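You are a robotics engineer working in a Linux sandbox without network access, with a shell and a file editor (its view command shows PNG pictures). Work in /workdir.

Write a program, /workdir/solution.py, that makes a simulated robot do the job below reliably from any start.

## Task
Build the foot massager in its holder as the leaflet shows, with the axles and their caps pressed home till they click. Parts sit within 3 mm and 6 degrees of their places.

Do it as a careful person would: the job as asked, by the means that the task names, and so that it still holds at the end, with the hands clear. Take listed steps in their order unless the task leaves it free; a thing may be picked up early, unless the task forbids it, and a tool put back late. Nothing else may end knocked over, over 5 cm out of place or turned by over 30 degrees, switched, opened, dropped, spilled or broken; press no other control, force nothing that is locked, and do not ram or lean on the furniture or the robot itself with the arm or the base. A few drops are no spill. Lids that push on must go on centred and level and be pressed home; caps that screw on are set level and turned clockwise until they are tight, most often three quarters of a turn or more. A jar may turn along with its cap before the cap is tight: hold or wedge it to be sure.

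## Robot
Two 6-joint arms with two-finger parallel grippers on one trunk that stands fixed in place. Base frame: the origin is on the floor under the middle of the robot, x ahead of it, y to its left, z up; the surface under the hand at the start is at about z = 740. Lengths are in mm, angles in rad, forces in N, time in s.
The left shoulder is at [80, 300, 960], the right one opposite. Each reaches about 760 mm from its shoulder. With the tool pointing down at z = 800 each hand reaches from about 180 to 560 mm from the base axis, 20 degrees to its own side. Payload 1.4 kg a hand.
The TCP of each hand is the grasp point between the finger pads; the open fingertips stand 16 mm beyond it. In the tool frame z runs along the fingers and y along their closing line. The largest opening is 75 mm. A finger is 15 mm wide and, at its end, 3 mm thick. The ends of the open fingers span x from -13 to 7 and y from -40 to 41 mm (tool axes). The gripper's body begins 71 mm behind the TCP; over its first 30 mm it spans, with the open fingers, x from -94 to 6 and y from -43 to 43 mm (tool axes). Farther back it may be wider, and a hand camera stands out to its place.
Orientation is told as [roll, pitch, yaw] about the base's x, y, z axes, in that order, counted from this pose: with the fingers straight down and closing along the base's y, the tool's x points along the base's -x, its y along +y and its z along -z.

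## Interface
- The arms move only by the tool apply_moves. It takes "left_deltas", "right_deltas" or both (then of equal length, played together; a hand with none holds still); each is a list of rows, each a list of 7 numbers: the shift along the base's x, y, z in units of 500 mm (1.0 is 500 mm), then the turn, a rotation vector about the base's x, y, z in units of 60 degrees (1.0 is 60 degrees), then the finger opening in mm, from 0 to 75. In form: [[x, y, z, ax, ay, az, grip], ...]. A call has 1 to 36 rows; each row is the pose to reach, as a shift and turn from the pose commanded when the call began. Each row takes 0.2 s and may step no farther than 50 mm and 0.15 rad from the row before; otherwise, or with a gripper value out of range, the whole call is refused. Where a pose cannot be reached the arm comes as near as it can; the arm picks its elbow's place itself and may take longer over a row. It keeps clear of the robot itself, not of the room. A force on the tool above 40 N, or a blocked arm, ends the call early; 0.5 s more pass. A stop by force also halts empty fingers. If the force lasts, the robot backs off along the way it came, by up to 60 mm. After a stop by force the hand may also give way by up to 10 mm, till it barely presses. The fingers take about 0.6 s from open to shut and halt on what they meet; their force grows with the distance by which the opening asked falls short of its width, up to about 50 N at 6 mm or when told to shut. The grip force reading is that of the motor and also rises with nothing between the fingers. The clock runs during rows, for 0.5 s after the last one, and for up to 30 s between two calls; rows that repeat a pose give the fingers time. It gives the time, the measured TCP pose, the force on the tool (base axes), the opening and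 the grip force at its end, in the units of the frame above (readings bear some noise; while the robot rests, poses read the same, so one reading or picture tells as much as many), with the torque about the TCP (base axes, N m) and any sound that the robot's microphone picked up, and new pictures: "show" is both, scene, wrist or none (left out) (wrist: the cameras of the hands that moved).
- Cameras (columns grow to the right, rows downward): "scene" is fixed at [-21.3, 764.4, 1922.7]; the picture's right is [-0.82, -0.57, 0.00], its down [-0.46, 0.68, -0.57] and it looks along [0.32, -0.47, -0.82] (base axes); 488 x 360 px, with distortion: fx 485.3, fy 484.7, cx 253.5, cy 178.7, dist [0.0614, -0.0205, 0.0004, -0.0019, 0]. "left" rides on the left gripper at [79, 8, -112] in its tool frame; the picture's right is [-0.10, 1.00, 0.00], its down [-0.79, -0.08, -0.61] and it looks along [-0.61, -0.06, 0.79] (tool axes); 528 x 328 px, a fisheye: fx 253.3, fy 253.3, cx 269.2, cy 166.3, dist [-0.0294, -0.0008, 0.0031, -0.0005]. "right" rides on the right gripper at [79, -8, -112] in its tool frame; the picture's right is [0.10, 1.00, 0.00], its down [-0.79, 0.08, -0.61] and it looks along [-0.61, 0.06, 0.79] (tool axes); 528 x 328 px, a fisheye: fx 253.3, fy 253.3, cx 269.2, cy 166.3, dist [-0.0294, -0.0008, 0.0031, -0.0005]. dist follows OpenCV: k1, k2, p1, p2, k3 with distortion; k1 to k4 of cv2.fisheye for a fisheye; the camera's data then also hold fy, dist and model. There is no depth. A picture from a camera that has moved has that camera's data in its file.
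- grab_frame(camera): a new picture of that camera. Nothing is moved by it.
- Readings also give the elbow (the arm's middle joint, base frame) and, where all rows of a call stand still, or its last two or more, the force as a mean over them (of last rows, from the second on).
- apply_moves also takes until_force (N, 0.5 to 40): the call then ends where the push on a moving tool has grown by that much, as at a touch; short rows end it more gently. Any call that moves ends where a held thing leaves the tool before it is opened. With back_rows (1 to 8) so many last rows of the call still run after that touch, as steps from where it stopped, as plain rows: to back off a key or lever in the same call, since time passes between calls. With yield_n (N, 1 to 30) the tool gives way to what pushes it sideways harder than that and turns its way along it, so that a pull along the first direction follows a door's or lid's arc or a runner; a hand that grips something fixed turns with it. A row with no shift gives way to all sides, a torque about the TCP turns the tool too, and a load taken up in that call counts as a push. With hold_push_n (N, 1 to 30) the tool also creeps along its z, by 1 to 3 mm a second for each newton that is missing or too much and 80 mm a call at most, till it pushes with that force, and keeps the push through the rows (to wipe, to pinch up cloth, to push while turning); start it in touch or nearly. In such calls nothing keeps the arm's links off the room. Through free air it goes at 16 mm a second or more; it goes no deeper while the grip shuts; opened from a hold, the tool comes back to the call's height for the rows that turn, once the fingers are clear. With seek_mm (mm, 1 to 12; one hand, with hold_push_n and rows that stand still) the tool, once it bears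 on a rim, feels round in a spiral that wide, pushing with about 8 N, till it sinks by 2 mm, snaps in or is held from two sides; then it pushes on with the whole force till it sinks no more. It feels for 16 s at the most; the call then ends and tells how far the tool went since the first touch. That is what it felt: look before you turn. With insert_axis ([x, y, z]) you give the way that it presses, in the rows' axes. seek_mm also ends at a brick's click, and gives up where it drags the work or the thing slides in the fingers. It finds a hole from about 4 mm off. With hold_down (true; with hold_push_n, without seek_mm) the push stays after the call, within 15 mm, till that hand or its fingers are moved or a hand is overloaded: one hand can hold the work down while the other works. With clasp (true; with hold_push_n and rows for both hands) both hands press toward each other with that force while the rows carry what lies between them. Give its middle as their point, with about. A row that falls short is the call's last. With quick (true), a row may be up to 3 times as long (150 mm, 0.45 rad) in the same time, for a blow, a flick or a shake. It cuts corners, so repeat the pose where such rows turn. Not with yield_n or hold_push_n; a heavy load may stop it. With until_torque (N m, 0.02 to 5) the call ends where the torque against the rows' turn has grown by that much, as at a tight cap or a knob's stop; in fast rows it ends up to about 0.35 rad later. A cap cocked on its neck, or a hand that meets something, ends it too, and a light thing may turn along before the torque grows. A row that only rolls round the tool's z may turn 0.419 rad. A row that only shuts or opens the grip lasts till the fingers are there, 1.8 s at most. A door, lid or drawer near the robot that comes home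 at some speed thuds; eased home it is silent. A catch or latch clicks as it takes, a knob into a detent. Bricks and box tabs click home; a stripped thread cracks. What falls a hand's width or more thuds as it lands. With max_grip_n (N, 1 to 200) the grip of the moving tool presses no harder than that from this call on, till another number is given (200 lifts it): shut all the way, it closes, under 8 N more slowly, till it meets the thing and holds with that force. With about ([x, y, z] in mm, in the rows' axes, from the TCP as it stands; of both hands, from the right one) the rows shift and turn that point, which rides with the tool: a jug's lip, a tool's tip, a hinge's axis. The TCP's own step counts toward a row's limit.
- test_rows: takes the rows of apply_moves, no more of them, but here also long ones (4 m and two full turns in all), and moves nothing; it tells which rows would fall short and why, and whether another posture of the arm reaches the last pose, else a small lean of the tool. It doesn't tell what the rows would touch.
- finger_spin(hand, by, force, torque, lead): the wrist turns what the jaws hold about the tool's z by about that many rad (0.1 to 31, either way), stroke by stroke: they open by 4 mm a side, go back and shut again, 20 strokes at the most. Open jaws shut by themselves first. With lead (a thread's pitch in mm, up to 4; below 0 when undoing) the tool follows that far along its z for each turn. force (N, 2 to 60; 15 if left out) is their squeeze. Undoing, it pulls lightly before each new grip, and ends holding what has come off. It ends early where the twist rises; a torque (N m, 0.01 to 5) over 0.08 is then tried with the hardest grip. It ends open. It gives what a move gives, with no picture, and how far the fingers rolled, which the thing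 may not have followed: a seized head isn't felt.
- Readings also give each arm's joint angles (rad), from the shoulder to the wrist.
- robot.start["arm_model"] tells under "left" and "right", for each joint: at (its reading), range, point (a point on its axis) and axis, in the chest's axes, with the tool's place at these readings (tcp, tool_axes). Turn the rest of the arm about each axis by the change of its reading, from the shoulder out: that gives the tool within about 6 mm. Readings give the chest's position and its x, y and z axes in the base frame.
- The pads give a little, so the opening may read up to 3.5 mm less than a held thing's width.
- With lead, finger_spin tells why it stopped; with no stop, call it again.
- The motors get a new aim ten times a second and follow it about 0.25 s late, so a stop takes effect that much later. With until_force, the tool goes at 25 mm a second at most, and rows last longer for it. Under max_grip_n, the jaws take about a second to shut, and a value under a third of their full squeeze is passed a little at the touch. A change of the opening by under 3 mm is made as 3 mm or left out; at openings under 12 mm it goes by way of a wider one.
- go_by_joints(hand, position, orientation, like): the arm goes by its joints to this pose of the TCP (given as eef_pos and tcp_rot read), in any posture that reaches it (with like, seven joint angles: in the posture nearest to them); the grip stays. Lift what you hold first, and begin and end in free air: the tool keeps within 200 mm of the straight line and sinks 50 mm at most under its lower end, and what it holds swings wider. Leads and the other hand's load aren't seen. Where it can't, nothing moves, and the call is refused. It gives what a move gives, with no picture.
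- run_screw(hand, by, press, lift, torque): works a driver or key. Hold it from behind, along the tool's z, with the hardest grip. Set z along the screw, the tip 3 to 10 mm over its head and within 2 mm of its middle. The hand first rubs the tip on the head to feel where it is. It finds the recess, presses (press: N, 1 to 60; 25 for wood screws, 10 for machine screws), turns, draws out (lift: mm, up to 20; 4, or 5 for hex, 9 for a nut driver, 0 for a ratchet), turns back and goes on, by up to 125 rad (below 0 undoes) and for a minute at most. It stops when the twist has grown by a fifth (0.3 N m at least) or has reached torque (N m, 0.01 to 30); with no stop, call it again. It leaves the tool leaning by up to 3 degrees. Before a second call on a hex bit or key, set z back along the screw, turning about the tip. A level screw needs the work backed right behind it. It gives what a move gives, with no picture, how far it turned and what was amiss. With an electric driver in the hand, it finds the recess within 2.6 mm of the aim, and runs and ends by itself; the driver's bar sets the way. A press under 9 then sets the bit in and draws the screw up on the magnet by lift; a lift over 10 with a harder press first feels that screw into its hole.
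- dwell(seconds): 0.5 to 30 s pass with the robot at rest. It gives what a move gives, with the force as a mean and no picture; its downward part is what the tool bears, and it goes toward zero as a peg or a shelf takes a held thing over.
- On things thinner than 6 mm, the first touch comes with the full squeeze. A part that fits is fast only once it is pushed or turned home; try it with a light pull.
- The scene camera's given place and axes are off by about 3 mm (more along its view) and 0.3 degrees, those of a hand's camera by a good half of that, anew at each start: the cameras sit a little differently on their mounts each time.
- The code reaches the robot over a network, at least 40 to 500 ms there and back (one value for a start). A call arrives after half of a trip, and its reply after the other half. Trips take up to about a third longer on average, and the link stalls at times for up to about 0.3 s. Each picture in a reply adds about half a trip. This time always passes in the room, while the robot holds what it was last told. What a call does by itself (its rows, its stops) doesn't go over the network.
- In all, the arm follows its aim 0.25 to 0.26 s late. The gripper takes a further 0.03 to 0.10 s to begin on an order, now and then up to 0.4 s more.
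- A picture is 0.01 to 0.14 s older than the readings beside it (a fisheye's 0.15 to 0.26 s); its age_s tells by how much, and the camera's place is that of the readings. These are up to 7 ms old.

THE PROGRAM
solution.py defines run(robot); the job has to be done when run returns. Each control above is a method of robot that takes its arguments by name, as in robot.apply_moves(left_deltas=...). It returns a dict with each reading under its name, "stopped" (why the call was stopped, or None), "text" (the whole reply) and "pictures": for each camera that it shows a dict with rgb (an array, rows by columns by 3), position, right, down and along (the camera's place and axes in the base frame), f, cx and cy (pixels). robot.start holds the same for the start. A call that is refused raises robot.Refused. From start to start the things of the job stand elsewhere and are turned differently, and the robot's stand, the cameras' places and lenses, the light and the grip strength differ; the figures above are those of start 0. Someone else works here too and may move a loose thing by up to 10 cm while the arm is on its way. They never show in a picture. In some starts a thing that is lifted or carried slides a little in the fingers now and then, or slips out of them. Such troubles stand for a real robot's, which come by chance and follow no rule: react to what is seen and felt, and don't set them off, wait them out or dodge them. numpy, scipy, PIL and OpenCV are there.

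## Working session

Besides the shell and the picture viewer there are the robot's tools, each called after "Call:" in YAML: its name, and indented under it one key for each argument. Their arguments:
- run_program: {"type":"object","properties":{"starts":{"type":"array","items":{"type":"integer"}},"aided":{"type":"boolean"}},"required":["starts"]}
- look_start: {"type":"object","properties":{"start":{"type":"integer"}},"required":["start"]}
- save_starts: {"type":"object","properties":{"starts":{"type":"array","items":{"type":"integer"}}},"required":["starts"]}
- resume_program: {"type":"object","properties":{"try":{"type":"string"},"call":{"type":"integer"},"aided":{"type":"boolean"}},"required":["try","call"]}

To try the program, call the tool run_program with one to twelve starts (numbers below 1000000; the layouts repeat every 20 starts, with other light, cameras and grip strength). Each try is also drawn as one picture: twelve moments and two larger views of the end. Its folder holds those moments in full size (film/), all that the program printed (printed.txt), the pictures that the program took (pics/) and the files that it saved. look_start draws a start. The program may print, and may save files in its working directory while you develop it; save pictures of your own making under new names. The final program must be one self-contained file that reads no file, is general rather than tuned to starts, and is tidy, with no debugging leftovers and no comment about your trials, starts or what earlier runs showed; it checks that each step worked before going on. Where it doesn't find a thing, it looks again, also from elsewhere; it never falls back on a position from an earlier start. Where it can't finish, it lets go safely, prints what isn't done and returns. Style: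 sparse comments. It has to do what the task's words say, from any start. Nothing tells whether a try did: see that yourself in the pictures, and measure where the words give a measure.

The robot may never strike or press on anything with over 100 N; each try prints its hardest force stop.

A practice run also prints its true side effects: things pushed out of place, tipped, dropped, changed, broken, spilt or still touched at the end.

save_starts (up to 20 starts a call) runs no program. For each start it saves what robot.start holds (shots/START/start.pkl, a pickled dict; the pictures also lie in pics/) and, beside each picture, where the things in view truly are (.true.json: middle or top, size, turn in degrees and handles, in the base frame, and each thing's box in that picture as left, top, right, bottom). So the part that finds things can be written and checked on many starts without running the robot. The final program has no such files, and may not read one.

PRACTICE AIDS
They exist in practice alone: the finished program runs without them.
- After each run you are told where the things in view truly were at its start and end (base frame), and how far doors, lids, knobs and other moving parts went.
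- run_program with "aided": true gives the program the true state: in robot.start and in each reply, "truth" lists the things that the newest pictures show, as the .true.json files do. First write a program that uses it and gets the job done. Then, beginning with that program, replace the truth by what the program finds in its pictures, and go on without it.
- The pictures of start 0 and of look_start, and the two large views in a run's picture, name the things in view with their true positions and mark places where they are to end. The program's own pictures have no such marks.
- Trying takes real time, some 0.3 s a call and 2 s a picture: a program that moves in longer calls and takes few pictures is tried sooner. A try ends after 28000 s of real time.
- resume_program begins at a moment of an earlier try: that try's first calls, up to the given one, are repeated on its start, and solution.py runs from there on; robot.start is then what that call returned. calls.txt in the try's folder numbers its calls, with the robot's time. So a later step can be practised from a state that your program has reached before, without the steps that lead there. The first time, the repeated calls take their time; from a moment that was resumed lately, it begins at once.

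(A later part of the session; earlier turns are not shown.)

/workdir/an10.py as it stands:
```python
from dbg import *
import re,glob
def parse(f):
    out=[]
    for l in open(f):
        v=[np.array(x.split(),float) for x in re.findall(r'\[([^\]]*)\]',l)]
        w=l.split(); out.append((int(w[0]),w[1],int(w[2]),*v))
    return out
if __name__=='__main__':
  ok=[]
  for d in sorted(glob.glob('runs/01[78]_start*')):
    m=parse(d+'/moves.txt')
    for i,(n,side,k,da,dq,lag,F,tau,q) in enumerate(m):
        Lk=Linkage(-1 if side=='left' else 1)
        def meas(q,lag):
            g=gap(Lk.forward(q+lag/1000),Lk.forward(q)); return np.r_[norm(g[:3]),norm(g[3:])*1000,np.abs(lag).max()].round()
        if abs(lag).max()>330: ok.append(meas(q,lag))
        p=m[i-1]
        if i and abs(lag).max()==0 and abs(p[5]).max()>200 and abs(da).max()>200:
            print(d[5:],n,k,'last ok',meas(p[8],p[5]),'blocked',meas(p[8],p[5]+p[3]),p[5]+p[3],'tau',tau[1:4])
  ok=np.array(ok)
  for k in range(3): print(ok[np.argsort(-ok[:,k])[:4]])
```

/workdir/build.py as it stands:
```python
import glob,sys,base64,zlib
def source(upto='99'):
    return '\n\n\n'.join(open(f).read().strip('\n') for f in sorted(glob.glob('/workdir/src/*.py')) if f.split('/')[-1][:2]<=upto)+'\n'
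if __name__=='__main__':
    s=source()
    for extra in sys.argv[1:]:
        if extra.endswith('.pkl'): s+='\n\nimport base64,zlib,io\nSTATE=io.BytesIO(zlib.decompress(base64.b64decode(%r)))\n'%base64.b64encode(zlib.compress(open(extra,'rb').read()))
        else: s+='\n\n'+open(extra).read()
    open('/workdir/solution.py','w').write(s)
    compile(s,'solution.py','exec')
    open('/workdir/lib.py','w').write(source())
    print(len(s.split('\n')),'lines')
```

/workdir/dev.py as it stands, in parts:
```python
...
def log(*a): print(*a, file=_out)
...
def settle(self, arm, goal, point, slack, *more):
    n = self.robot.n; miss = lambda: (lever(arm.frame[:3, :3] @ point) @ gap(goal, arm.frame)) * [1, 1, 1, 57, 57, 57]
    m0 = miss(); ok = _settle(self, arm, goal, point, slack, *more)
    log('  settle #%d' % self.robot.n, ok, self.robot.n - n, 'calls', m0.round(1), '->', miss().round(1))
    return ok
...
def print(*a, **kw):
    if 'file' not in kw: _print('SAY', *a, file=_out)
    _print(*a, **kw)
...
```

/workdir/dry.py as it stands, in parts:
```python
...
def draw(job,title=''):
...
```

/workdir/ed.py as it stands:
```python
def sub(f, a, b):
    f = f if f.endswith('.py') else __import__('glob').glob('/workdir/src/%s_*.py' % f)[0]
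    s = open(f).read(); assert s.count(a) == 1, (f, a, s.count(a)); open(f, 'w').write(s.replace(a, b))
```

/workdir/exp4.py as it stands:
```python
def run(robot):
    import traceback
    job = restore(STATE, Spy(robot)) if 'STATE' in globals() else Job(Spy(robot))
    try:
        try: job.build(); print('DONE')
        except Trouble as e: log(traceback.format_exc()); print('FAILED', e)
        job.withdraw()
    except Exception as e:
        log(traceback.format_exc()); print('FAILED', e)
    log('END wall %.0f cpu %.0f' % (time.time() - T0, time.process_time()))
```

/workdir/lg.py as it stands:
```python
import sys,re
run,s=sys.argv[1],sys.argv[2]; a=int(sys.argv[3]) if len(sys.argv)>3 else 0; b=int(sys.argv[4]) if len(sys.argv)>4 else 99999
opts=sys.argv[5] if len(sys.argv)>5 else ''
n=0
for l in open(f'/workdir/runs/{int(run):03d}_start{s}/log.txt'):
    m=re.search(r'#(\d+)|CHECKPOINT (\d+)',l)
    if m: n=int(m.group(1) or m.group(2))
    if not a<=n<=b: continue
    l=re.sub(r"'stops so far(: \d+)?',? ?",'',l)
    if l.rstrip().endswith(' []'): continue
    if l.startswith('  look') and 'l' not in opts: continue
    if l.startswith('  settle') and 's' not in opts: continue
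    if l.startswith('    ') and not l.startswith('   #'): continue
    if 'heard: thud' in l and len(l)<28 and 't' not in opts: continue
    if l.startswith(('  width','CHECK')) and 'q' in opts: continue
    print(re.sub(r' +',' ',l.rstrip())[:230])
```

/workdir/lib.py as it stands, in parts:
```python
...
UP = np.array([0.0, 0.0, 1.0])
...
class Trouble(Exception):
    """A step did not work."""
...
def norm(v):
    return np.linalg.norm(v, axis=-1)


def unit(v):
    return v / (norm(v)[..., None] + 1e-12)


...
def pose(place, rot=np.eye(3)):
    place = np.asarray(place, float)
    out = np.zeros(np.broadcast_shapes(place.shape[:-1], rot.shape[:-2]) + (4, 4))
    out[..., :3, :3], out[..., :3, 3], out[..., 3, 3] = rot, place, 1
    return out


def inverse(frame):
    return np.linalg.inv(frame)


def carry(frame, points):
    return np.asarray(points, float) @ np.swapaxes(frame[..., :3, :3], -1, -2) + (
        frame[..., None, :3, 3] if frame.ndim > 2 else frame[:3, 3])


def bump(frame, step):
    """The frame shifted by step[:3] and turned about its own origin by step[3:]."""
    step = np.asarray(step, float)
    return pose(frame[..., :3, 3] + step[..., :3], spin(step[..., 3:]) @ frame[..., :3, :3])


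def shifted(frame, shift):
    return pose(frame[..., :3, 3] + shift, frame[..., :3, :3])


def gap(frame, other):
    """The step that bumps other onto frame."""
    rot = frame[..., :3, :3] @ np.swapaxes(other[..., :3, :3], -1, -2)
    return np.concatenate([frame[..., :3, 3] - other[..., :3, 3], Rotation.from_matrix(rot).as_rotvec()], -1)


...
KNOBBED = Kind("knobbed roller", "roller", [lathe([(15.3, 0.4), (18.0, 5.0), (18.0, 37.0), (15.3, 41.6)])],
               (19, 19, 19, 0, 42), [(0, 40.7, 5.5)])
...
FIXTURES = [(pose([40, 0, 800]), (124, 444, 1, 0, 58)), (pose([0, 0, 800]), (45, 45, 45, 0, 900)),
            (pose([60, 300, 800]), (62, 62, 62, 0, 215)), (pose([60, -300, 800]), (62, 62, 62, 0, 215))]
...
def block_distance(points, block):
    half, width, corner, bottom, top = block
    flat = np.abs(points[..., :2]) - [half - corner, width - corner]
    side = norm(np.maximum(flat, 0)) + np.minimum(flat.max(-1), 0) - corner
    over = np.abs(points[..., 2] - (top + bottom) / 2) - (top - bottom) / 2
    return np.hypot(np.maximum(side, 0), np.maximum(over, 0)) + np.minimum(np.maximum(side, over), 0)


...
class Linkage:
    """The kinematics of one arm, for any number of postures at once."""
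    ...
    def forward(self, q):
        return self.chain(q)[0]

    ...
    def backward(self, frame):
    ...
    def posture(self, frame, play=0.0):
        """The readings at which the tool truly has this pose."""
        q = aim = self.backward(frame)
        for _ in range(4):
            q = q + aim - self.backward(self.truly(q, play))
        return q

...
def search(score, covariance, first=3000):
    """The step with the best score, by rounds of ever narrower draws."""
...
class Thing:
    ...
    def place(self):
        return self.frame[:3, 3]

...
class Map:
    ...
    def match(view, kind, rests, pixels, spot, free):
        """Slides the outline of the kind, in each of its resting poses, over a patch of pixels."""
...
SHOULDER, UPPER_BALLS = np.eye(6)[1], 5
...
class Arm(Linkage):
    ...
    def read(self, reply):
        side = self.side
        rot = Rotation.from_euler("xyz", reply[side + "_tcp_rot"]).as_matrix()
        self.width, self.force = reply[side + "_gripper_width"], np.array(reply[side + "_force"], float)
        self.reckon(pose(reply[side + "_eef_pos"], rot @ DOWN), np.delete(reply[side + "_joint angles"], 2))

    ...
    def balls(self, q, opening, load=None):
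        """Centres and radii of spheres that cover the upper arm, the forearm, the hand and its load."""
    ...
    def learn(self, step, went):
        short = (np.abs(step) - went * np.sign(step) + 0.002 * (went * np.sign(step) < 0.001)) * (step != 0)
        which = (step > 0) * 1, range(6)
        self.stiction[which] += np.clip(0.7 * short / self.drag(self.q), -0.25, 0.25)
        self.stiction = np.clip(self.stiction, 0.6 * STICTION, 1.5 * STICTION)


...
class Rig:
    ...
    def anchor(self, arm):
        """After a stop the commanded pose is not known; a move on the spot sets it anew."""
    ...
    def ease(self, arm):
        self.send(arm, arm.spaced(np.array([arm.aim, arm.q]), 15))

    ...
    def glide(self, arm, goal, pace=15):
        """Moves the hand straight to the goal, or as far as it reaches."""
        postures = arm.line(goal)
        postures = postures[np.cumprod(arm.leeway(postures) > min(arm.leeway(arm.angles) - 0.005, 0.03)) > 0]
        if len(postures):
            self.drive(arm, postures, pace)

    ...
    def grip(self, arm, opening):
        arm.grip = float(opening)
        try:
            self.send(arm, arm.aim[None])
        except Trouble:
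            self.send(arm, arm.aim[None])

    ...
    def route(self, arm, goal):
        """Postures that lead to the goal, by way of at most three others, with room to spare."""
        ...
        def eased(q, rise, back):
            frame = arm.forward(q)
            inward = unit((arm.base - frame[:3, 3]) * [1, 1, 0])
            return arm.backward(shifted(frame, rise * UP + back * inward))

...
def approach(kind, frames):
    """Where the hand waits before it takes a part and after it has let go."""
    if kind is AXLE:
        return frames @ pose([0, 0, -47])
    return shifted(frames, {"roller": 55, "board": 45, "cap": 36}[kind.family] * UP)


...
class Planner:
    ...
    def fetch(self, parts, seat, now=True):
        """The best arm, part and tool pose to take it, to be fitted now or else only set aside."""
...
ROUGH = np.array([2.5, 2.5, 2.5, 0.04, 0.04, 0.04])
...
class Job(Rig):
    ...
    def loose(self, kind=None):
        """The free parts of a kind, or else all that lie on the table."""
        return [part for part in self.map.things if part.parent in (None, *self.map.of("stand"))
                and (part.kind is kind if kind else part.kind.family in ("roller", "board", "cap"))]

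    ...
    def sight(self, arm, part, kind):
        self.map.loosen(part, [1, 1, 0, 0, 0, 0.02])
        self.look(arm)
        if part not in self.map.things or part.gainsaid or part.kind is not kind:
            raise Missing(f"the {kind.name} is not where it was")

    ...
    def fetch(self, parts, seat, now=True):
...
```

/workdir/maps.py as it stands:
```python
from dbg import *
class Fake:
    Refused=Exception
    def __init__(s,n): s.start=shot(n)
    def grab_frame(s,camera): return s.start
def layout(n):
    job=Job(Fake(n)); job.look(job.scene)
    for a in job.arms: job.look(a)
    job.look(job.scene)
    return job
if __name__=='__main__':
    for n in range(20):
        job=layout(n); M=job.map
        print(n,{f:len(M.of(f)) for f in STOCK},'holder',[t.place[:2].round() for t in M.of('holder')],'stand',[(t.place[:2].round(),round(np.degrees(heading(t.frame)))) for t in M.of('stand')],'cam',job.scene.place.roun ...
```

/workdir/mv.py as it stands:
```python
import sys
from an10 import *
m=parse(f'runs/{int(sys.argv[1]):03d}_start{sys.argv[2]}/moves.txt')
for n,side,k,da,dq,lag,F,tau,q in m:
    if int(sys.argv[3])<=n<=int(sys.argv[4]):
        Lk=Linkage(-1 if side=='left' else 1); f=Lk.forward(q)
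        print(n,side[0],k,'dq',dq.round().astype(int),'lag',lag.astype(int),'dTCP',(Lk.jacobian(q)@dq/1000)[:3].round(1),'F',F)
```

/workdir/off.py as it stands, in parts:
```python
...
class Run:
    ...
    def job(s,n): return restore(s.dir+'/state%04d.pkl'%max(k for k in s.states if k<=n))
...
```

```bash
cd /workdir; grep -h "stopped in row\|commanded pose\|out of reach" runs/02[5-8]*/log.txt | sed 's/#[0-9]*//' | cut -c1-330 | sort | uniq -c | sort -rn | head -20; python3 lg.py 28 35 | grep -v registered | grep -B6 -A3 "SAY Try" | cut -c1-200 | head -90
```

```text
     12 SAY Trying again: the right arm was stopped (out of reach).
      6     ['left hand out of reach, approached as far as the arm can: row 1 (row 1: the arm would meet the other arm; short by 9.0 mm and 0.017 rad)']
      5 SAY Trying again: the left arm was stopped (out of reach).
      2     ['right hand out of reach, approached as far as the arm can: row 2 (row 2: the arm would meet the other arm; short by 7.0 mm and 0.017 rad)']
      2     ['left hand out of reach, approached as far as the arm can: row 1 (row 1: the arm would meet the other arm; short by 10.0 mm and 0.017 rad)']
      1 SAY Trying again: the right arm was stopped (stopped in row 4 (right hand): the force on the tool passed its limit at 40 N (the readings are from after the stop); the commanded pose is now the measured one).
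      1 SAY Trying again: the left arm was stopped (stopped in row 5 (left hand): the force on the tool passed its limit at 40 N (the readings are from after the stop); the commanded pose is now the measured one).
      1     ['stopped in row 5 (left hand): the force on the tool passed its limit at 40 N (the readings are from after the stop); the commanded pose is now the measured one']
      1     ['stopped in row 4 (right hand): the force on the tool passed its limit at 40 N (the readings are from after the stop); the commanded pose is now the measured one']
      1     ['right hand out of reach, approached as far as the arm can: row 5 (row 5: the arm would meet the other arm; short by 5.0 mm and 0.017 rad)']
      1     ['right hand out of reach, approached as far as the arm can: row 5 (row 5: the arm would meet the other arm; short by 4.0 mm and 0.017 rad)']
      1     ['right hand out of reach, approached as far as the arm can: row 4 (row 4: the arm would meet the other arm; short by 3.0 mm and 0.0 rad)']
      1     ['right hand out of reach, approached as far as the arm can: row 2 (row 2: the arm would meet the other arm; short by 9.0 mm and 0.017 rad)']
      1     ['right hand out of reach, approached as far as the arm can: row 2 (row 2: the arm would meet the other arm; short by 5.0 mm and 0.017 rad)']
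      1     ['right hand out of reach, approached as far as the arm can: row 2 (row 2: the arm would meet the other arm; short by 4.0 mm and 0.017 rad)']
      1     ['right hand out of reach, approached as far as the arm can: row 2 (row 2: the arm would meet the other arm; short by 4.0 mm and 0.0 rad)']
      1     ['right hand out of reach, approached as far as the arm can: row 2 (row 2: joint 6 at its end (1 is at the shoulder); short by 9.0 mm and 0.017 rad)']
      1     ['right hand out of reach, approached as far as the arm can: row 2 (row 2: joint 6 at its end (1 is at the shoulder); short by 6.0 mm and 0.017 rad)']
      1     ['right hand out of reach, approached as far as the arm can: row 2 (row 2: joint 6 at its end (1 is at the shoulder); short by 10.0 mm and 0.035 rad)']
      1     ['left hand out of reach, approached as far as the arm can: row 2 (row 2: the arm would meet the other arm; short by 9.0 mm and 0.017 rad)']
PLAN #450 the ribbed roller at 140 mm over hole 3 right [ 251. -390. 740.] [-0.09 -0.57 -0.82]
 width 37.1 in hand [12.03 0.37 26.17] [-0.58 0. -0.82] 0.41
 dipped #473 [ 0.5 0.5 -17.6] [1.4 0.8] F [-1.8 -2.8 -0.8]
 trued #482 9 [-2.1 -0.1] F [ 0.7 1.1 -0.6]
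CHECKPOINT 484 clock 899.2 wall 1134 cpu 94
PLAN #485 the knobbed roller at 140 mm over hole 2 left [ 192. -150. 740.] [-0.75 -0.32 -0.57]
SAY Trying again: the left arm has no free way.
CHECKPOINT 487 clock 909.6 wall 1144 cpu 97
PLAN #488 the knobbed roller at 140 mm over hole 2 left [ 192. -150. 740.] [-0.75 -0.32 -0.57]
SAY Trying again: the left arm has no free way.
CHECKPOINT 488 clock 909.6 wall 1150 cpu 102
PLAN #489 the knobbed roller at 140 mm over hole 2 left [ 192. -150. 740.] [-0.75 -0.32 -0.57]
SAY Trying again: the left arm has no free way.
CHECKPOINT 489 clock 909.6 wall 1160 cpu 108
PLAN #490 the knobbed roller at 140 mm over hole 2 left [ 192. -150. 740.] [-0.75 -0.32 -0.57]
SAY Trying again: the left arm has no free way.
CHECKPOINT 490 clock 909.6 wall 1170 cpu 113
PLAN #491 the knobbed roller at 140 mm over hole 2 left [ 192. -150. 740.] [-0.75 -0.32 -0.57]
 #493 ["left hand out of reach, approached as far as the arm can: row 16 (row 16: the arm would meet the robot's body; short by 22.0 mm and 0.0 rad)"]
SAY Trying again: the left arm was stopped (out of reach).
CHECKPOINT 495 clock 944.1 wall 1192 cpu 118
PLAN #496 the knobbed roller at 140 mm over hole 2 left [ 192. -150. 740.] [-0.49 -0.1 -0.87]
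 #497 ["left hand out of reach, approached as far as the arm can: row 27 (row 27: the arm would meet the robot's body; short by 9.0 mm and 0.035 rad)"]
SAY Trying again: the left arm was stopped (out of reach).
CHECKPOINT 499 clock 957.2 wall 1206 cpu 122
PLAN #500 the knobbed roller at 140 mm over hole 2 left [ 192. -150. 740.] [-0.34 -0.07 -0.94]
 #501 ["left hand out of reach, approached as far as the arm can: row 20 (row 20: the arm would meet the robot's body; short by 29.0 mm and 0.087 rad)"]
SAY Trying again: the left arm was stopped (out of reach).
CHECKPOINT 503 clock 970.6 wall 1220 cpu 127
PLAN #504 the knobbed roller at 140 mm over hole 2 left [ 192. -150. 740.] [-0.34 0.01 -0.94]
 width 36.9 in hand [-13.46 -0.68 27.77] [ 0.34 -0.01 -0.94] 0.2
```

```bash
cd /workdir; python3 mv.py 28 35 484 560 | grep " r " | cut -c1-200 | head -14; echo; python3 mv.py 28 34 640 720 | cut -c1-200 | awk '$2=="l" || ($1>=647 && $1<=660)' | head -34
```

```text
484 r 5 dq [  -5   70 -326  261    0   -2] lag [ -5  31 -32  33  -1   1] dTCP [-3.5 -8.3 48.9] F [-5.1 -5.5 -4.1]
486 r 20 dq [-1306  -688   782   199    39    31] lag [-10  -7   4  20  13  10] dTCP [-370.  -217.   -36.3] F [ 3.2 -0.8  2.3]
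517 r 14 dq [1077 -346  680 -799 -143 1776] lag [  6 -28  31 -33 -18  25] dTCP [-234.7  271.2    8.4] F [3.8 0.9 2.3]
518 r 1 dq [ 0 -2  0 -3  1  8] lag [ 0  2  0  3 -1 -8] dTCP [0.6 0.2 1.2] F [-1.5  0.1  0. ]
541 r 14 dq [-1066   379  -700   792   134 -1787] lag [-16  13 -24  24  17 -29] dTCP [-194.4 -339.9   74. ] F [-3.3  2.1 -2.7]
543 r 12 dq [ 707 -140  785 -930 -512  945] lag [ -5  -5   6 -28 -29  12] dTCP [-206.2  243.   -56.5] F [4.9 0.4 0.1]
544 r 1 dq [ 0  0  2 -4  0  4] lag [ 0  0 -2  4  0 -4] dTCP [ 0.4  0.2 -0.1] F [ 2.1 -0.4  0.4]

648 r 17 dq [ -240   -47  1137 -1206   137   198] lag [ -3  17  13 -43  22  18] dTCP [-137.9 -179.6 -146.5] F [0.2 0.1 1.9]
650 r 3 dq [  -6  111   11 -105  -15  -19] lag [0 0 0 0 0 0] dTCP [ -4.2  -2.3 -30. ] F [-2.1 -2.   6. ]
651 l 6 dq [  -8    8 -158  155    0   -1] lag [ -4  13 -22  27  -1  -1] dTCP [-1.3  3.1 37.8] F [-2.1  0.1 -2.1]
653 r 6 dq [   0 -141  -20  164   -1    0] lag [  0 -32 -17  32   1  -1] dTCP [-2.9 -1.2 37.9] F [-1.   1.  -3.5]
655 r 2 dq [ 13  30  -1 -64  19  16] lag [  4  19   3 -29  12  10] dTCP [ 6.3  5.6 -4.4] F [-0.3 -2.3  2.4]
657 r 3 dq [ -11  116   22 -111  -25  -26] lag [ -4  35   6 -52 -10 -20] dTCP [ -8.3  -5.1 -33.2] F [-2.5 -0.8  8. ]
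659 r 5 dq [ 0 -1  0  0 -2  2] lag [  0   7   0 -20   6  -2] dTCP [-0.2  0.3  0.5] F [-4.8 -3.6  6.9]
660 r 5 dq [0 0 0 0 0 0] lag [  0   6   0 -20   5   0] dTCP [0.1 0.1 0.1] F [-4.9 -1.9  5.6]
701 l 12 dq [ 543  377 -195 -513  569 -874] lag [ 10  19 -30 -15  27 -20] dTCP [ -10.5 -174.9   25. ] F [-1.6  2.5 -1.1]
702 l 1 dq [-3  0  0 -4  2 -4] lag [ 3  0  0  4 -2  4] dTCP [1.7 0.7 0.4] F [-0.8 -0.6 -0.1]
704 l 17 dq [-1470   -10  -314   857  -518  -492] lag [ -5  12 -10  14 -20 -26] dTCP [-280.8  236.1   71.2] F [-3.2 -2.9 -3.8]
```

```bash
cd /workdir; python3 lg.py 28 34 646 664 ls | cut -c1-200; cat > t14.py <<'E'
import glob,re,numpy as np
from an10 import parse
import collections
cnt=collections.Counter()
for d in sorted(glob.glob('runs/02[678]_start*')):
    L=open(d+'/log.txt').read().split('\n'); mv={m[0]:m for m in parse(d+'/moves.txt')}
    for l in L:
        m=re.match(r'  settle #(\d+) (\d+)',l)
        if m: cnt[int(m.group(2))]+=1
    for i,l in enumerate(L):
        if l.startswith('PLAN') and ('the cap' in l or 'board' in l or 'rail' in l):
            looks=[x for x in L[i+1:i+14] if x.startswith('  look')][:3]
            if len(looks)<3: continue
            n=[int(re.search(r'#(\d+)',x).group(1)) for x in looks]
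            g=mv.get(n[1]-1)
            if g is None: continue
            z=[re.search(r'moved \[(.*?)\]',x).group(1).split()[2] for x in looks]
            s=[x for x in L[i+1:i+14] if x.startswith('  settle')][:1]
            print(d[5:],l.split('the ')[1][:3],g[1][0],'tilt %2.0f'%np.degrees(np.arccos(-float(l.split('[')[-1].rstrip(']').split()[2]))),'dz',z,'Fz',g[6][2], 'miss z',s and re.search(r'calls \[(.*?)\]',s[0]).group(1).split()[2])
print(sorted(cnt.items()))
E
python3 t14.py | cut -c1-120 | awk 'NR%1==0' | column -c 230 | head -50
```

```text
CHECKPOINT 646 clock 1162.2 wall 1677 cpu 129
 look #647 scene moved [-0. -0. -0.] 0.00deg sup 99800050000000000000010 0.4s
PLAN #647 the cap at 201 mm over hole 1 right [389. -93. 740.] [ 0.32 0.63 -0.71]
 look #649 right moved [-0. 2.3 -0.1] 0.27deg sup 08900000800006090000010 0.5s
 #650 ['stopped in row 4 (right hand): the force on the tool passed its limit at 40 N (the readings are from after the stop); the commanded pose is now the measured one']
SAY Trying again: the right arm was stopped (stopped in row 4 (right hand): the force on the tool passed its limit at 40 N (the readings are from after the stop); the commanded pose is now the measure
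CHECKPOINT 653 clock 1176.7 wall 1690 cpu 132
 look #654 scene moved [-0. -0. -0.1] 0.00deg sup 99800060000000000000030 0.4s
PLAN #654 the cap at 201 mm over hole 1 right [389. -93. 740.] [ 0.31 0.63 -0.71]
 look #656 right moved [ 0.8 -0.3 -0.5] 0.15deg sup 08900000900005090000010 0.5s
 look #658 right moved [-1.2 1.2 0.2] 0.23deg sup 06900000300005090000010 0.5sbash: column: command not found
```

```bash
cd /workdir; python3 t14.py | cut -c1-200 | sed "s/'//g; s/_start/_/" | paste - - | head -40; python3 lg.py 28 34 657 664 ls | cut -c1-200;
```

```text
026_24 cap r tilt 35 dz [0.8, 0.2, -0.8] Fz 4.9 miss z 2.3	026_28 mid l tilt 24 dz [-0.2, 0.1, -0.4] Fz -3.0 miss z 0.5
026_28 mid l tilt 24 dz [-0.4, 0., 0.4] Fz 2.8 miss z 0.5	026_28 end l tilt 45 dz [-1., 0.4, 1.3] Fz 3.0 miss z 0.7
026_28 cap l tilt 45 dz [-2.3, 3., 0.5] Fz 0.8 miss z 0.5	026_28 cap l tilt 40 dz [-2.5, 3.2, 0.3] Fz 2.2 miss z 0.3
026_28 cap r tilt 45 dz [-2., 2.5, 0.6] Fz 1.8 miss z -0.3	026_30 mid r tilt 45 dz [0.1, 0.5, -0.1] Fz 1.6 miss z 1.3
026_30 end r tilt 50 dz [-1.6, 1.9, 0.1] Fz 2.1 miss z -1.	026_30 cap r tilt 45 dz [0.2, 0.2, -0.5] Fz 2.7 miss z 2.7
026_30 cap r tilt 45 dz [-1.6, 1.5, 0.6] Fz 3.0 miss z 0.4	026_30 cap r tilt 30 dz [-0.5, -0.1, -0.8] Fz 2.4 miss z 1.8
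026_31 mid l tilt 50 dz [-0.3, 0.4, 0.4] Fz 3.2 miss z 0.3	026_31 end l tilt 50 dz [0.3, 0.4, -0.3] Fz 1.4 miss z -0.9
026_31 cap l tilt 45 dz [0.5, 0.6, -0.2] Fz 1.9 miss z 0.7	026_31 cap l tilt 45 dz [0.5, 0.7, 0.1] Fz 2.3 miss z 0.
026_31 cap l tilt 45 dz [-0., 1.4, 0.3] Fz 2.9 miss z -0.9	026_32 mid r tilt 30 dz [-0.1, -0.3, 0.1] Fz 5.7 miss z 0.3
026_32 end r tilt 40 dz [-0.2, 0.4, -0.1] Fz 7.0 miss z 0.2	026_32 cap r tilt 45 dz [-0.3, -0.3, 0.] Fz 2.9 miss z 0.7
026_32 cap r tilt 45 dz [0.2, 0.6, -0.1] Fz 4.9 miss z 1.	026_32 cap r tilt 45 dz [-0., -0.1, -0.4] Fz 7.3 miss z 0.4
026_33 mid r tilt 45 dz [-0.6, 0.5, -0.5] Fz 11.7 miss z 1.	026_33 end r tilt 50 dz [-0.7, 0.2, -0.5] Fz 3.6 miss z 1.
026_33 cap r tilt 45 dz [0.4, 1.2, 0.4] Fz 2.4 miss z -0.4	026_33 cap r tilt 45 dz [0.1, 0.2, 0.2] Fz 1.8 miss z 0.7
026_33 cap r tilt 45 dz [-0.5, 0., -0.] Fz 6.5 miss z 0.7	028_34 mid r tilt 45 dz [0.4, -0.4, 0.1] Fz 6.1 miss z -0.2
028_34 end l tilt 40 dz [-0.6, 0.3, 0.] Fz 2.0 miss z 1.3	028_34 cap l tilt 45 dz [-0.4, 1.3, 0.2] Fz 1.5 miss z -2.1
028_34 cap r tilt 45 dz [0.2, 0.3, -0.2] Fz 10.8 miss z -1.5	028_34 cap r tilt 45 dz [-0.1, -0.1, -0.5] Fz -3.5 miss z -0.1
028_34 cap r tilt 45 dz [-0.5, 0.2, -0.3] Fz 8.0 miss z -0.1	028_35 mid l tilt 40 dz [-0.2, 0.4, -0.4] Fz 12.5 miss z -2.5
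028_35 end l tilt 30 dz [-0.7, -0.1, -0.2] Fz 5.5 miss z -4.9	028_35 end l tilt 45 dz [-0.4, 0.6, -0.2] Fz 7.8 miss z -2.
028_35 cap l tilt 45 dz [0.5, 1.2, -0.5] Fz 10.3 miss z -1.6	028_35 cap r tilt 45 dz [0.5, 1.7, -0.4] Fz 2.1 miss z -1.6
028_35 cap l tilt 40 dz [0.4, 1., -0.1] Fz 4.3 miss z -2.3	028_36 mid l tilt 45 dz [-0.1, 0.1, 0.1] Fz 7.0 miss z 0.8
028_36 end r tilt 50 dz [-0.7, 0.5, -0.] Fz 2.1 miss z 1.3	028_36 cap l tilt 40 dz [0.1, 0., 1.5] Fz -2.8 miss z 1.2
028_36 cap r tilt 30 dz [1.5, 0.8, 0.] Fz 10.2 miss z 1.2	028_36 cap r tilt 35 dz [0.9, 0., -0.] Fz 7.0 miss z 1.3
028_36 cap r tilt 45 dz [1.2, 0.5, -0.] Fz 12.7 miss z 1.1	028_36 cap r tilt 40 dz [0.2, 0.4, -0.] Fz 2.2 miss z 0.9
028_36 cap r tilt 45 dz [0.4, 0.7, -0.1] Fz 8.4 miss z 1.	028_36 cap r tilt 45 dz [1., 0.2, -0.] Fz 7.5 miss z 1.
028_36 cap r tilt 50 dz [0.1, 1.1, -0.] Fz 3.4 miss z 0.	028_36 cap r tilt 45 dz [1., -0., 0.3] Fz 1.4 miss z 1.2
028_36 cap r tilt 30 dz [0.3, -0., 0.] Fz 7.6 miss z 1.2	[(0, 130), (1, 147), (2, 123), (3, 50), (4, 40), (5, 43), (6, 13), (7, 8), (8, 5), (9, 7), (10, 2), (11, 4), (12, 2), (13, 59)]
 look #658 right moved [-1.2 1.2 0.2] 0.23deg sup 06900000300005090000010 0.5s
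```

```bash
cd /workdir; python3 mv.py 28 35 486 508 | cut -c1-170; cat off.py | head -40; cat > t15.py <<'E'
from off import *
from an10 import parse
import lib
mv={m[0]:m for m in parse('runs/028_start35/moves.txt')}
arm=Linkage(-1); arm.__class__=Arm
for n in (493,497,501,505,507):
    if n not in mv: continue
    q=mv[n][8]; f=arm.forward(q); print(n,q,f[:3,3].round(),f[:3,2].round(2),f[:3,0].round(2))
    c,r=arm.balls(q,58)
    for fr,b in FIXTURES:
        d=block_distance(carry(inverse(fr),c),b)-r; d[:UPPER_BALLS]+=0; k=d[UPPER_BALLS:].argmin()+UPPER_BALLS
        print('   ',b,'min %.0f'%d[k],'ball',k,c[k].round(),r[k], 'upper %.0f'%d[:UPPER_BALLS].min())
E
python3 t15.py
```

```text
486 r 20 dq [-1306  -688   782   199    39    31] lag [-10  -7   4  20  13  10] dTCP [-370.  -217.   -36.3] F [ 3.2 -0.8  2.3]
487 l 6 dq [   1   23 -166  150    1    2] lag [ -1   3 -16  27  -1  -1] dTCP [ 0.7  0.1 36.9] F [-3. -1. -4.]
492 l 18 dq [  724   375  -234   204  -304 -1489] lag [  7  12 -14  15 -16 -18] dTCP [ -94.3 -187.3  -40.7] F [-4.4  2.8 -2.6]
493 l 17 dq [ 537  656 -442  -90 -209 -839] lag [0 0 0 0 0 0] dTCP [-191.  -183.6 -153.4] F [-2.2  5.4 -0.4]
495 l 6 dq [  -7  -26 -104  134    1   -1] lag [ -6 -40 -14  22   0  -1] dTCP [ 2.2  2.4 37.5] F [ 0.3 -0.4 -2.4]
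497 l 29 dq [  21  272 -339   53  449 2947] lag [0 0 0 0 0 0] dTCP [  83.2 -127.7  -97.7] F [-3.   6.6  0.2]
499 l 4 dq [ -4  -3 -56  52   2   6] lag [  1 -34  -9  18  -3  -7] dTCP [ 2.3 -0.5 15.1] F [-0.4 -0.5 -1.4]
501 l 21 dq [  46 -168  358 -297  197   48] lag [0 0 0 0 0 0] dTCP [ -0.9  18.6 -33.4] F [-2.7  3.9 -1.4]
503 l 6 dq [  -8  -28 -105  135    0    0] lag [ -5 -30 -26  23   1  -2] dTCP [ 2.   3.9 39. ] F [-1.7  0.1 -1.7]
505 l 5 dq [  26  288 -207   12  -15 -140] lag [ 10  48 -64   3 -15 -16] dTCP [ -9.8  -6.5 -83.2] F [-3.8  7.9 -0.1]
507 l 5 dq [   2   88   54 -134    6   11] lag [  9  29   6 -16  15  20] dTCP [ -1.6   3.2 -56.6] F [ 1.3 -0.7  1.5]
# offline access to a run: pictures by call number, checkpoints
from dbg import *
import glob,re,os
KINDS = dict(RIBBED=RIBBED, KNOBBED=KNOBBED, END=END, RAIL=RAIL, CAP=CAP, AXLE=AXLE, HOLDER=HOLDER, STAND=STAND, LEAFLET=LEAFLET)
def restore(path, robot=None):
    root, table, n = pickle.load(open(path, 'rb'))
    objs = {k: object.__new__(getattr(L,c)) for k, (c, _) in table.items()}
    def dec(e): return KINDS[e[1]] if e[0] == 'kind' else robot if e[0] == 'robot' else objs[e[1]] if e[0] == 'obj' else [dec(v) for v in e[1]] if e[0] == 'list' else e[1]
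    for k, (c, v) in table.items(): vars(objs[k]).update({a: dec(b) for a, b in v.items()})
    job=dec(root)
    if hasattr(job,'work'):
        job.holder=job.work.parent; job.failures=0; job.seats=[s for st in job.steps for s in st]
        for t in job.map.things:
            t.tries=0
            if t.parent is job.work: t.parent=job.holder
    return job
class Run:
    def __init__(s,run,start):
        s.dir=f'/workdir/runs/{int(run):03d}_start{start}'
        grabs=[int(l.split()[0]) for l in open(s.dir+'/calls.txt') if 'grab_frame' in l]
        pics=sorted([f for f in glob.glob(s.dir+'/pics/*.png') if '/000_' not in f],key=lambda f:int(os.path.basename(f).split('_')[0]))
        s.pics=dict(zip(grabs[-len(pics):],pics)); s.states=sorted(int(f[-8:-4]) for f in glob.glob(s.dir+'/state*.pkl'))
        from an10 import parse
        s.moves=parse(s.dir+'/moves.txt')
    def cam(s,n): return s.pics[n].split('_')[-1][:-4]
    def pic(s,n):
        p=json.load(open(s.pics[n][:-3]+'json')); p['rgb']=cv2.imread(s.pics[n])[...,::-1].copy(); return p
    def job(s,n): return restore(s.dir+'/state%04d.pkl'%max(k for k in s.states if k<=n))
    def pose_arms(s,job,n):
        for arm in job.arms:
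            m=[m for m in s.moves if m[1]==arm.side and m[0]<=n]
            if m:
                arm.aim=m[-1][8]+m[-1][5]/1000; arm.lag=m[-1][5]/1000; arm.reckon(arm.forward(m[-1][8]),m[-1][8])
    def view(s,job,n):
        p=s.pic(n); c=s.cam(n)
        if c=='scene': return View(p,job.scene,np.eye(4))
        arm=job.arms[c=='right']; reading=camera_frame(p)@inverse(arm.camera); q=arm.backward(reading)
        arm.aim=q+getattr(arm,'lag',0); arm.wobble*=0; arm.reckon(reading,q)
        job.map.fade(arm.index[-6:],0); job.map.loosen(arm,np.r_[0*FAULT_SPREAD,WOBBLE])
        return View(p,arm,arm.camera)
493 [ 1.04  0.81  1.26  1.26  0.61 -1.72] [ 178. -121.  875.] [-0.76 -0.32 -0.56] [ 0.49  0.29 -0.82]
    (124, 444, 1, 0, 58) min 4 ball 20 [157. -96. 865.] 2.5 upper 50
    (45, 45, 45, 0, 900) min 107 ball 5 [ 167.  118. 1142.] 52.0 upper 114
    (62, 62, 62, 0, 215) min 144 ball 5 [ 167.  118. 1142.] 52.0 upper -94
    (62, 62, 62, 0, 215) min 121 ball 79 [ 203. -164.  966.] 14.0 upper 355
497 [1.05 1.05 0.82 1.44 1.06 1.23] [ 183. -151.  883.] [-0.5  -0.12 -0.86] [-0.84 -0.19  0.51]
    (124, 444, 1, 0, 58) min 12 ball 17 [ 173. -122.  869.] 2.5 upper 50
    (45, 45, 45, 0, 900) min 105 ball 5 [ 184.   84. 1091.] 52.0 upper 106
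    (62, 62, 62, 0, 215) min 150 ball 5 [ 184.   84. 1091.] 52.0 upper -94
    (62, 62, 62, 0, 215) min 102 ball 20 [ 181. -185.  873.] 2.5 upper 325
501 [1.09 0.88 1.12 1.2  1.26 1.28] [ 186. -137.  862.] [-0.3  -0.09 -0.95] [-0.93 -0.18  0.31]
    (124, 444, 1, 0, 58) min 5 ball 21 [ 171. -109.  850.] 2.5 upper 50
    (45, 45, 45, 0, 900) min 96 ball 5 [ 163.  102. 1128.] 52.0 upper 103
    (62, 62, 62, 0, 215) min 145 ball 5 [ 163.  102. 1128.] 52.0 upper -94
    (62, 62, 62, 0, 215) min 104 ball 131 [ 139. -134. 1005.] 18.0 upper 340
505 [1.11 1.14 0.8  1.34 1.24 1.14] [ 183. -154.  824.] [-0.35 -0.03 -0.94] [-0.94 -0.05  0.35]
    (124, 444, 1, 0, 58) min 6 ball 21 [ 173. -124.  812.] 2.5 upper 50
    (45, 45, 45, 0, 900) min 91 ball 5 [ 176.   67. 1070.] 52.0 upper 93
    (62, 62, 62, 0, 215) min 153 ball 5 [ 176.   67. 1070.] 52.0 upper -94
    (62, 62, 62, 0, 215) min 94 ball 131 [ 144. -147.  968.] 18.0 upper 308
507 [1.11 1.23 0.86 1.21 1.25 1.15] [ 183. -151.  765.] [-0.35 -0.01 -0.94] [-0.94 -0.06  0.35]
    (124, 444, 1, 0, 58) min 21 ball 69 [ 192. -114.  792.] 8.0 upper 50
    (45, 45, 45, 0, 900) min 92 ball 5 [ 180.   59. 1048.] 52.0 upper 92
    (62, 62, 62, 0, 215) min 157 ball 5 [ 180.   59. 1048.] 52.0 upper -94
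    (62, 62, 62, 0, 215) min 93 ball 131 [ 144. -148.  910.] 18.0 upper 302
```

```bash
cd /workdir; for s in 026_start27 026_start28 026_start30 026_start31 026_start32 026_start33 028_start34 028_start35 028_start36; do [ -d runs/$s ] && { echo $s; awk '/SURVEY/{f=1} f&&/MAP/' runs/$s/log.txt | cut -c1-130 | head -8; }; done; ls runs | tail -22 | tr '\n' ' '
```

```text
026_start28
  MAP #588  -rib[266. 233.]
  MAP #590  +rib[267. 234.]
026_start30
  MAP #142  +rib[ 443. -495.] -rib[ 475. -411.]
026_start31
026_start32
026_start33
028_start34
028_start35
028_start36
  MAP #66  -rib[620. 303.]
  MAP #176  +rib[619. 304.]
  MAP #626  +cap[ 429. -176.] -cap[ 436. -167.]
  MAP #651  +axl[ 532. -273.] -axl[ 513. -267.]
  MAP #653  -cap[ 429. -176.]
  MAP #675  +cap[ 435. -178.] +cap[ 449. -225.] -axl[ 532. -273.] -cap[ 435. -219.]
  MAP #699  +axl[ 543. -274.] +cap[ 459. -184.] -cap[ 437. -179.]
  MAP #723  +end[ 584. -272.] -axl[ 542. -274.]
018_start6 018_start7 019_start2 020_start2 021_start2 022_start2 023_start2 024_start2 025_start20 025_start26 025_start27 025_start29 026_start24 026_start28 026_start30 026_start31 026_start32 026_start33 027_start30 028_start34 028_start35 028_start36 
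```

```bash
cd /workdir; cp -r src src_028; cat > e1.py <<'E'
from ed import sub
sub('70','''        if short:
            arm.aim, arm.adrift = arm.q.copy(), True
            raise''','''        if short:
            for each in self.arms:
                each.aim, each.adrift = each.q.copy(), True
            raise''')
sub('70','''        if arm.adrift:
            self.anchor(arm)
''','''        for each in self.arms:
            if each.adrift:
                self.anchor(each)
''')
sub('70','''"""After a stop the commanded pose is not known; a move on the spot sets it anew."""''','''"""After a stop the commanded pose of neither arm is known; a move on the spot sets it anew."""''')
sub('70','''            if norm(miss) < 1 + 0.07 * moves:
                break
''','''            if norm(miss) < 1 + 0.07 * moves:
                return moves
''')
sub('70','''            arm.learn(step, arm.q - before)
        return moves
''','''            arm.learn(step, arm.q - before)
        if norm(miss) > 4:
            raise Trouble(f"the {arm.side} arm does not get to its place")
        return moves
''')
sub('70','''        def eased(q, rise, back):
            frame = arm.forward(q)
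            inward = unit((arm.base - frame[:3, 3]) * [1, 1, 0])
            return arm.backward(shifted(frame, rise * UP + back * inward))
''','''        def eased(q, top):
            frame = arm.forward(q)
            inward = unit((arm.base - frame[:3, 3]) * [1, 1, 0])
            aside = 260 * self.draw.random() ** 2 * inward if self.draw.random() < 0.7 else self.draw.uniform(
                [0, -60, 0], [90, 60, 0])
            return arm.backward(shifted(frame, max(top - frame[2, 3], 0) * UP + aside))
''')
sub('70','''            top, back = self.draw.uniform(830, 1130), self.draw.uniform(0, 1, 2) ** 2 * 260
            vias = [eased(q, max(top - arm.forward(q)[2, 3], 0), b) for q, b in zip((start, goal), back)]
''','''            top = self.draw.uniform(830, 1130)
            vias = [eased(start, top), eased(goal, top)]
''')
sub('90','''        self.glide(arm, part.frame @ local)
        self.sight(arm, part, kind)
        self.settle(arm, part.frame @ local, np.zeros(3), ROUGH)
        self.grip(arm, 0)
''','''        self.glide(arm, bump(arm.frame, 0.75 * gap(part.frame @ local, arm.frame)))
        self.sight(arm, part, kind)
        self.land(arm, part.frame @ local)
        self.grip(arm, 0)
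''')
sub('90','''    def take(self, arm, part, goal):
''','''    def land(self, arm, goal):
        """Takes the open hand the last bit of its way, slowly, as the fingertips may meet the table first."""
        self.glide(arm, goal, 2.5)
        if arm.force[2] > 5:
            goal = shifted(goal, np.clip(arm.frame[2, 3] - goal[2, 3], 0, 5) * UP)
            self.ease(arm)
        self.settle(arm, goal, np.zeros(3), ROUGH)

    def take(self, arm, part, goal):
''')
E
python3 e1.py; python3 build.py dev.py exp4.py; cat > t16.py <<'E'
from off import *
import time
R=Run(28,35); job=R.job(487); arm=job.arms[0]
part=min(job.loose(KNOBBED),key=lambda p:norm(p.place[:2]-[192,-150])); seat=[s for s in job.seats if not s.done and s.kind is KNOBBED][-1]
for w in (0,0,2,2,4):
    job.plan.whim=w
    a,p,goal=job.plan.fetch([part],seat); q=a.posture(approach(KNOBBED,goal)); a.width=58
    for k in range(3):
        t=time.time()
        try:
            P=job.route(a,q); c,r=a.balls(P,58); d=block_distance(carry(inverse(FIXTURES[0][0]),c),FIXTURES[0][1])-r
            print(w,a.side,goal[:3,2].round(2),len(P),'shelf',d[:,5:].min(1)[-8:].round(),'%.1fs'%(time.time()-t))
        except Blocked: print(w,a.side,goal[:3,2].round(2),'blocked')
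E
python3 t16.py
```

```text
2260 lines
0 left [-0.75 -0.32 -0.57] blocked
0 left [-0.75 -0.32 -0.57] blocked
0 left [-0.75 -0.32 -0.57] 68 shelf [23. 24. 24. 21. 17. 13.  9.  4.] 1.1s
0 left [-0.75 -0.32 -0.57] 58 shelf [52. 39. 25. 12.  3.  2.  3.  4.] 1.1s
0 left [-0.75 -0.32 -0.57] blocked
0 left [-0.75 -0.32 -0.57] 62 shelf [69. 65. 57. 36. 17.  5.  4.  4.] 1.1s
2 left [-0.8  -0.34 -0.5 ] 67 shelf [32. 25. 18. 12. 10.  9.  7.  7.] 1.1s
2 left [-0.8  -0.34 -0.5 ] blocked
2 left [-0.8  -0.34 -0.5 ] blocked
2 left [-0.75 -0.32 -0.57] 62 shelf [57. 43. 28. 15.  5.  2.  3.  4.] 1.1s
2 left [-0.75 -0.32 -0.57] 63 shelf [57. 44. 30. 15.  5.  2.  3.  4.] 1.0s
2 left [-0.75 -0.32 -0.57] blocked
4 left [-0.49 -0.1  -0.87] 57 shelf [45. 34. 23. 23. 10.  6.  7.  8.] 1.1s
4 left [-0.49 -0.1  -0.87] 59 shelf [23. 17. 12. 11. 11. 10. 10.  8.] 1.1s
4 left [-0.49 -0.1  -0.87] 60 shelf [44. 35. 25. 16.  8.  8.  8.  8.] 1.1s
```

```bash
cd /workdir; cat > e2.py <<'E'
from ed import sub
sub('70','''            inward = unit((arm.base - frame[:3, 3]) * [1, 1, 0])
            aside = 260 * self.draw.random() ** 2 * inward if self.draw.random() < 0.7 else self.draw.uniform(
                [0, -60, 0], [90, 60, 0])
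            return arm.backward(shifted(frame, max(top - frame[2, 3], 0) * UP + aside))
''','''            rise, (share, choice) = max(top - frame[2, 3], 0) * UP, self.draw.random(2)
            if choice < 0.35:
                return arm.backward(shifted(frame, choice * rise - (30 + 120 * share) * frame[:3, 2]))
            return arm.backward(shifted(frame, rise + 260 * share ** 2 * unit((arm.base - frame[:3, 3]) * [1, 1, 0])))
''')
sub('20','''# The robot's shelf, trunk and shoulders.
FIXTURES = [(pose([40, 0, 800]), (124, 444, 1, 0, 58)), (pose([0, 0, 800]), (45, 45, 45, 0, 900)),
            (pose([60, 300, 800]), (62, 62, 62, 0, 215)), (pose([60, -300, 800]), (62, 62, 62, 0, 215))]''',
'''# The robot's shelf, trunk and shoulders, with the margin that it keeps.
FIXTURES = [(pose([40, 0, 800]), (129, 449, 1, 0, 63)), (pose([0, 0, 800]), (50, 50, 50, 0, 900)),
            (pose([60, 300, 800]), (67, 67, 67, 0, 220)), (pose([60, -300, 800]), (67, 67, 67, 0, 220))]''')
sub('60','(room > 14)','(room > 9)')
E
python3 e2.py; python3 build.py dev.py exp4.py; python3 t16.py; cat dry.py | head -50; nproc
```

```text
2260 lines
0 left [-0.34 -0.07 -0.94] 57 shelf [41. 34. 28. 24. 23. 21. 16. 11.] 1.0s
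0 left [-0.34 -0.07 -0.94] 54 shelf [49. 39. 34. 29. 22. 19. 15. 11.] 0.8s
0 left [-0.34 -0.07 -0.94] 58 shelf [51. 41. 31. 27. 24. 20. 16. 11.] 0.9s
0 left [-0.34 -0.07 -0.94] 63 shelf [47. 38. 34. 29. 23. 20. 16. 11.] 1.0s
0 left [-0.34 -0.07 -0.94] 54 shelf [65. 55. 44. 44. 25. 11. 11. 11.] 1.0s
0 left [-0.34 -0.07 -0.94] 55 shelf [56. 45. 34. 23. 15. 11. 11. 11.] 1.0s
2 left [-0.17  0.   -0.98] 59 shelf [38. 27. 25. 20. 18. 16. 14. 11.] 0.9s
2 left [-0.17  0.   -0.98] 46 shelf [63. 63. 45. 27. 11.  8. 10. 11.] 1.1s
2 left [-0.17  0.   -0.98] 56 shelf [40. 27. 24. 19. 17. 16. 13. 11.] 1.1s
2 left [-0.34 -0.07 -0.94] 57 shelf [53. 41. 29. 27. 20. 17. 14. 11.] 0.9s
2 left [-0.34 -0.07 -0.94] 52 shelf [28. 21. 15. 12. 12. 12. 12. 11.] 1.1s
2 left [-0.34 -0.07 -0.94] 44 shelf [64. 55. 54. 39. 21.  9. 10. 11.] 1.0s
4 right [-0. -0. -1.] 29 shelf [80. 71. 62. 52. 42. 32. 22. 12.] 0.1s
4 right [-0. -0. -1.] 29 shelf [80. 71. 62. 52. 42. 32. 22. 12.] 0.1s
4 right [-0. -0. -1.] 29 shelf [80. 71. 62. 52. 42. 32. 22. 12.] 0.1s
from maps import *
import sys,os
def exact(n):
    f='/tmp/layout%d.pkl'%n
    if not os.path.exists(f):
        M=layout(n).map
        keep=[(t.kind.name,t.frame) for t in M.things if t.kind in (HOLDER,STAND,CAP,LEAFLET)]
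        T=truth(n)
        ax=[np.array(t['centre']) for t in T if 'axle' in t['name']]
        if not M.of('stand'):
            d=ax[1]-ax[0]; keep.append((STAND.name,standing(*ax[1][:2],np.arctan2(d[1],d[0]))))
        keep+=[(t['name'],standing(*t['centre'][:2],np.radians(t['yaw']))) for t in T if 'axle' not in t['name']]
        pickle.dump(keep,open(f,'wb'))
    job=Job(Fake(n)); M=job.map
    K={k.name:k for k in (RIBBED,KNOBBED,END,RAIL,CAP,HOLDER,STAND,LEAFLET)}
    for name,frame in pickle.load(open(f,'rb')):
        t=M.add(Thing(K[name],frame),np.ones(6))
        if t.kind is STAND:
            for k in (-1,0,1): M.add(Thing(AXLE,pose([k*STAND_PITCH,0,8]),t),np.ones(6))
    job.holder=M.of('holder')[0]
    for a in job.arms:
        a.q=job.perch(a,-25); a.nudge(np.zeros(len(a.index)))
    return job
def draw(job,title=''):
    im=np.full((330,660,3),255,np.uint8)
    P=lambda p: np.rint(np.c_[330-p[:,1]/2,400-p[:,0]/2]).astype(np.int32)
    cv2.fillPoly(im,[P(np.array([[0,-440],[160,-440],[160,440],[0,440]]))],(200,200,200))
    for x in range(200,800,100): cv2.line(im,*map(tuple,P(np.array([[x,-700],[x,700]])).tolist()),(230,230,230))
    for y in range(-600,700,100): cv2.line(im,*map(tuple,P(np.array([[150,y],[800,y]])).tolist()),(230,230,230) if y else (180,180,180))
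    col={RIBBED:(0,180,220),KNOBBED:(0,60,120),END:(0,180,220),RAIL:(0,60,120),CAP:(0,0,255),HOLDER:(0,160,0),STAND:(200,0,200),LEAFLET:(255,200,200),AXLE:(0,0,0)}
    for t in sorted(job.map.things,key=lambda t:-t.kind.block[0]):
        cv2.fillPoly(im,[cv2.convexHull(P(t.hulls()[0]))],col[t.kind])
    cv2.putText(im,title,(5,25),0,.8,(0,0,0),2)
    return im
def move(job,parts,seat,now):
    arm,part,goal=job.plan.fetch(parts,seat,now)
    hold=inverse(goal)@part.frame; text=''
    room=job.clearance(arm,arm.posture(goal[None]),OPENING[part.kind.family],skip=[part],alone=True)[0]
    part.parent,part.local,arm.load=arm,hold,part
    try:
        action,end=job.plan.deliver(arm,seat,now)
        text+=arm.side[0]+('<%d>'%room if room<4 else '')
        if action=='pass':
            give,take=job.plan.meeting(arm,seat)
            hold=inverse(take)@give@hold; arm.load=None; arm=job.other(arm)
            part.parent,part.local,arm.load=arm,hold,part
            action,end=job.plan.deliver(arm,seat); text+='>'+arm.side[0]
    except Trouble:
        job.map.remove(part); raise
    finally: arm.load=None
2
```

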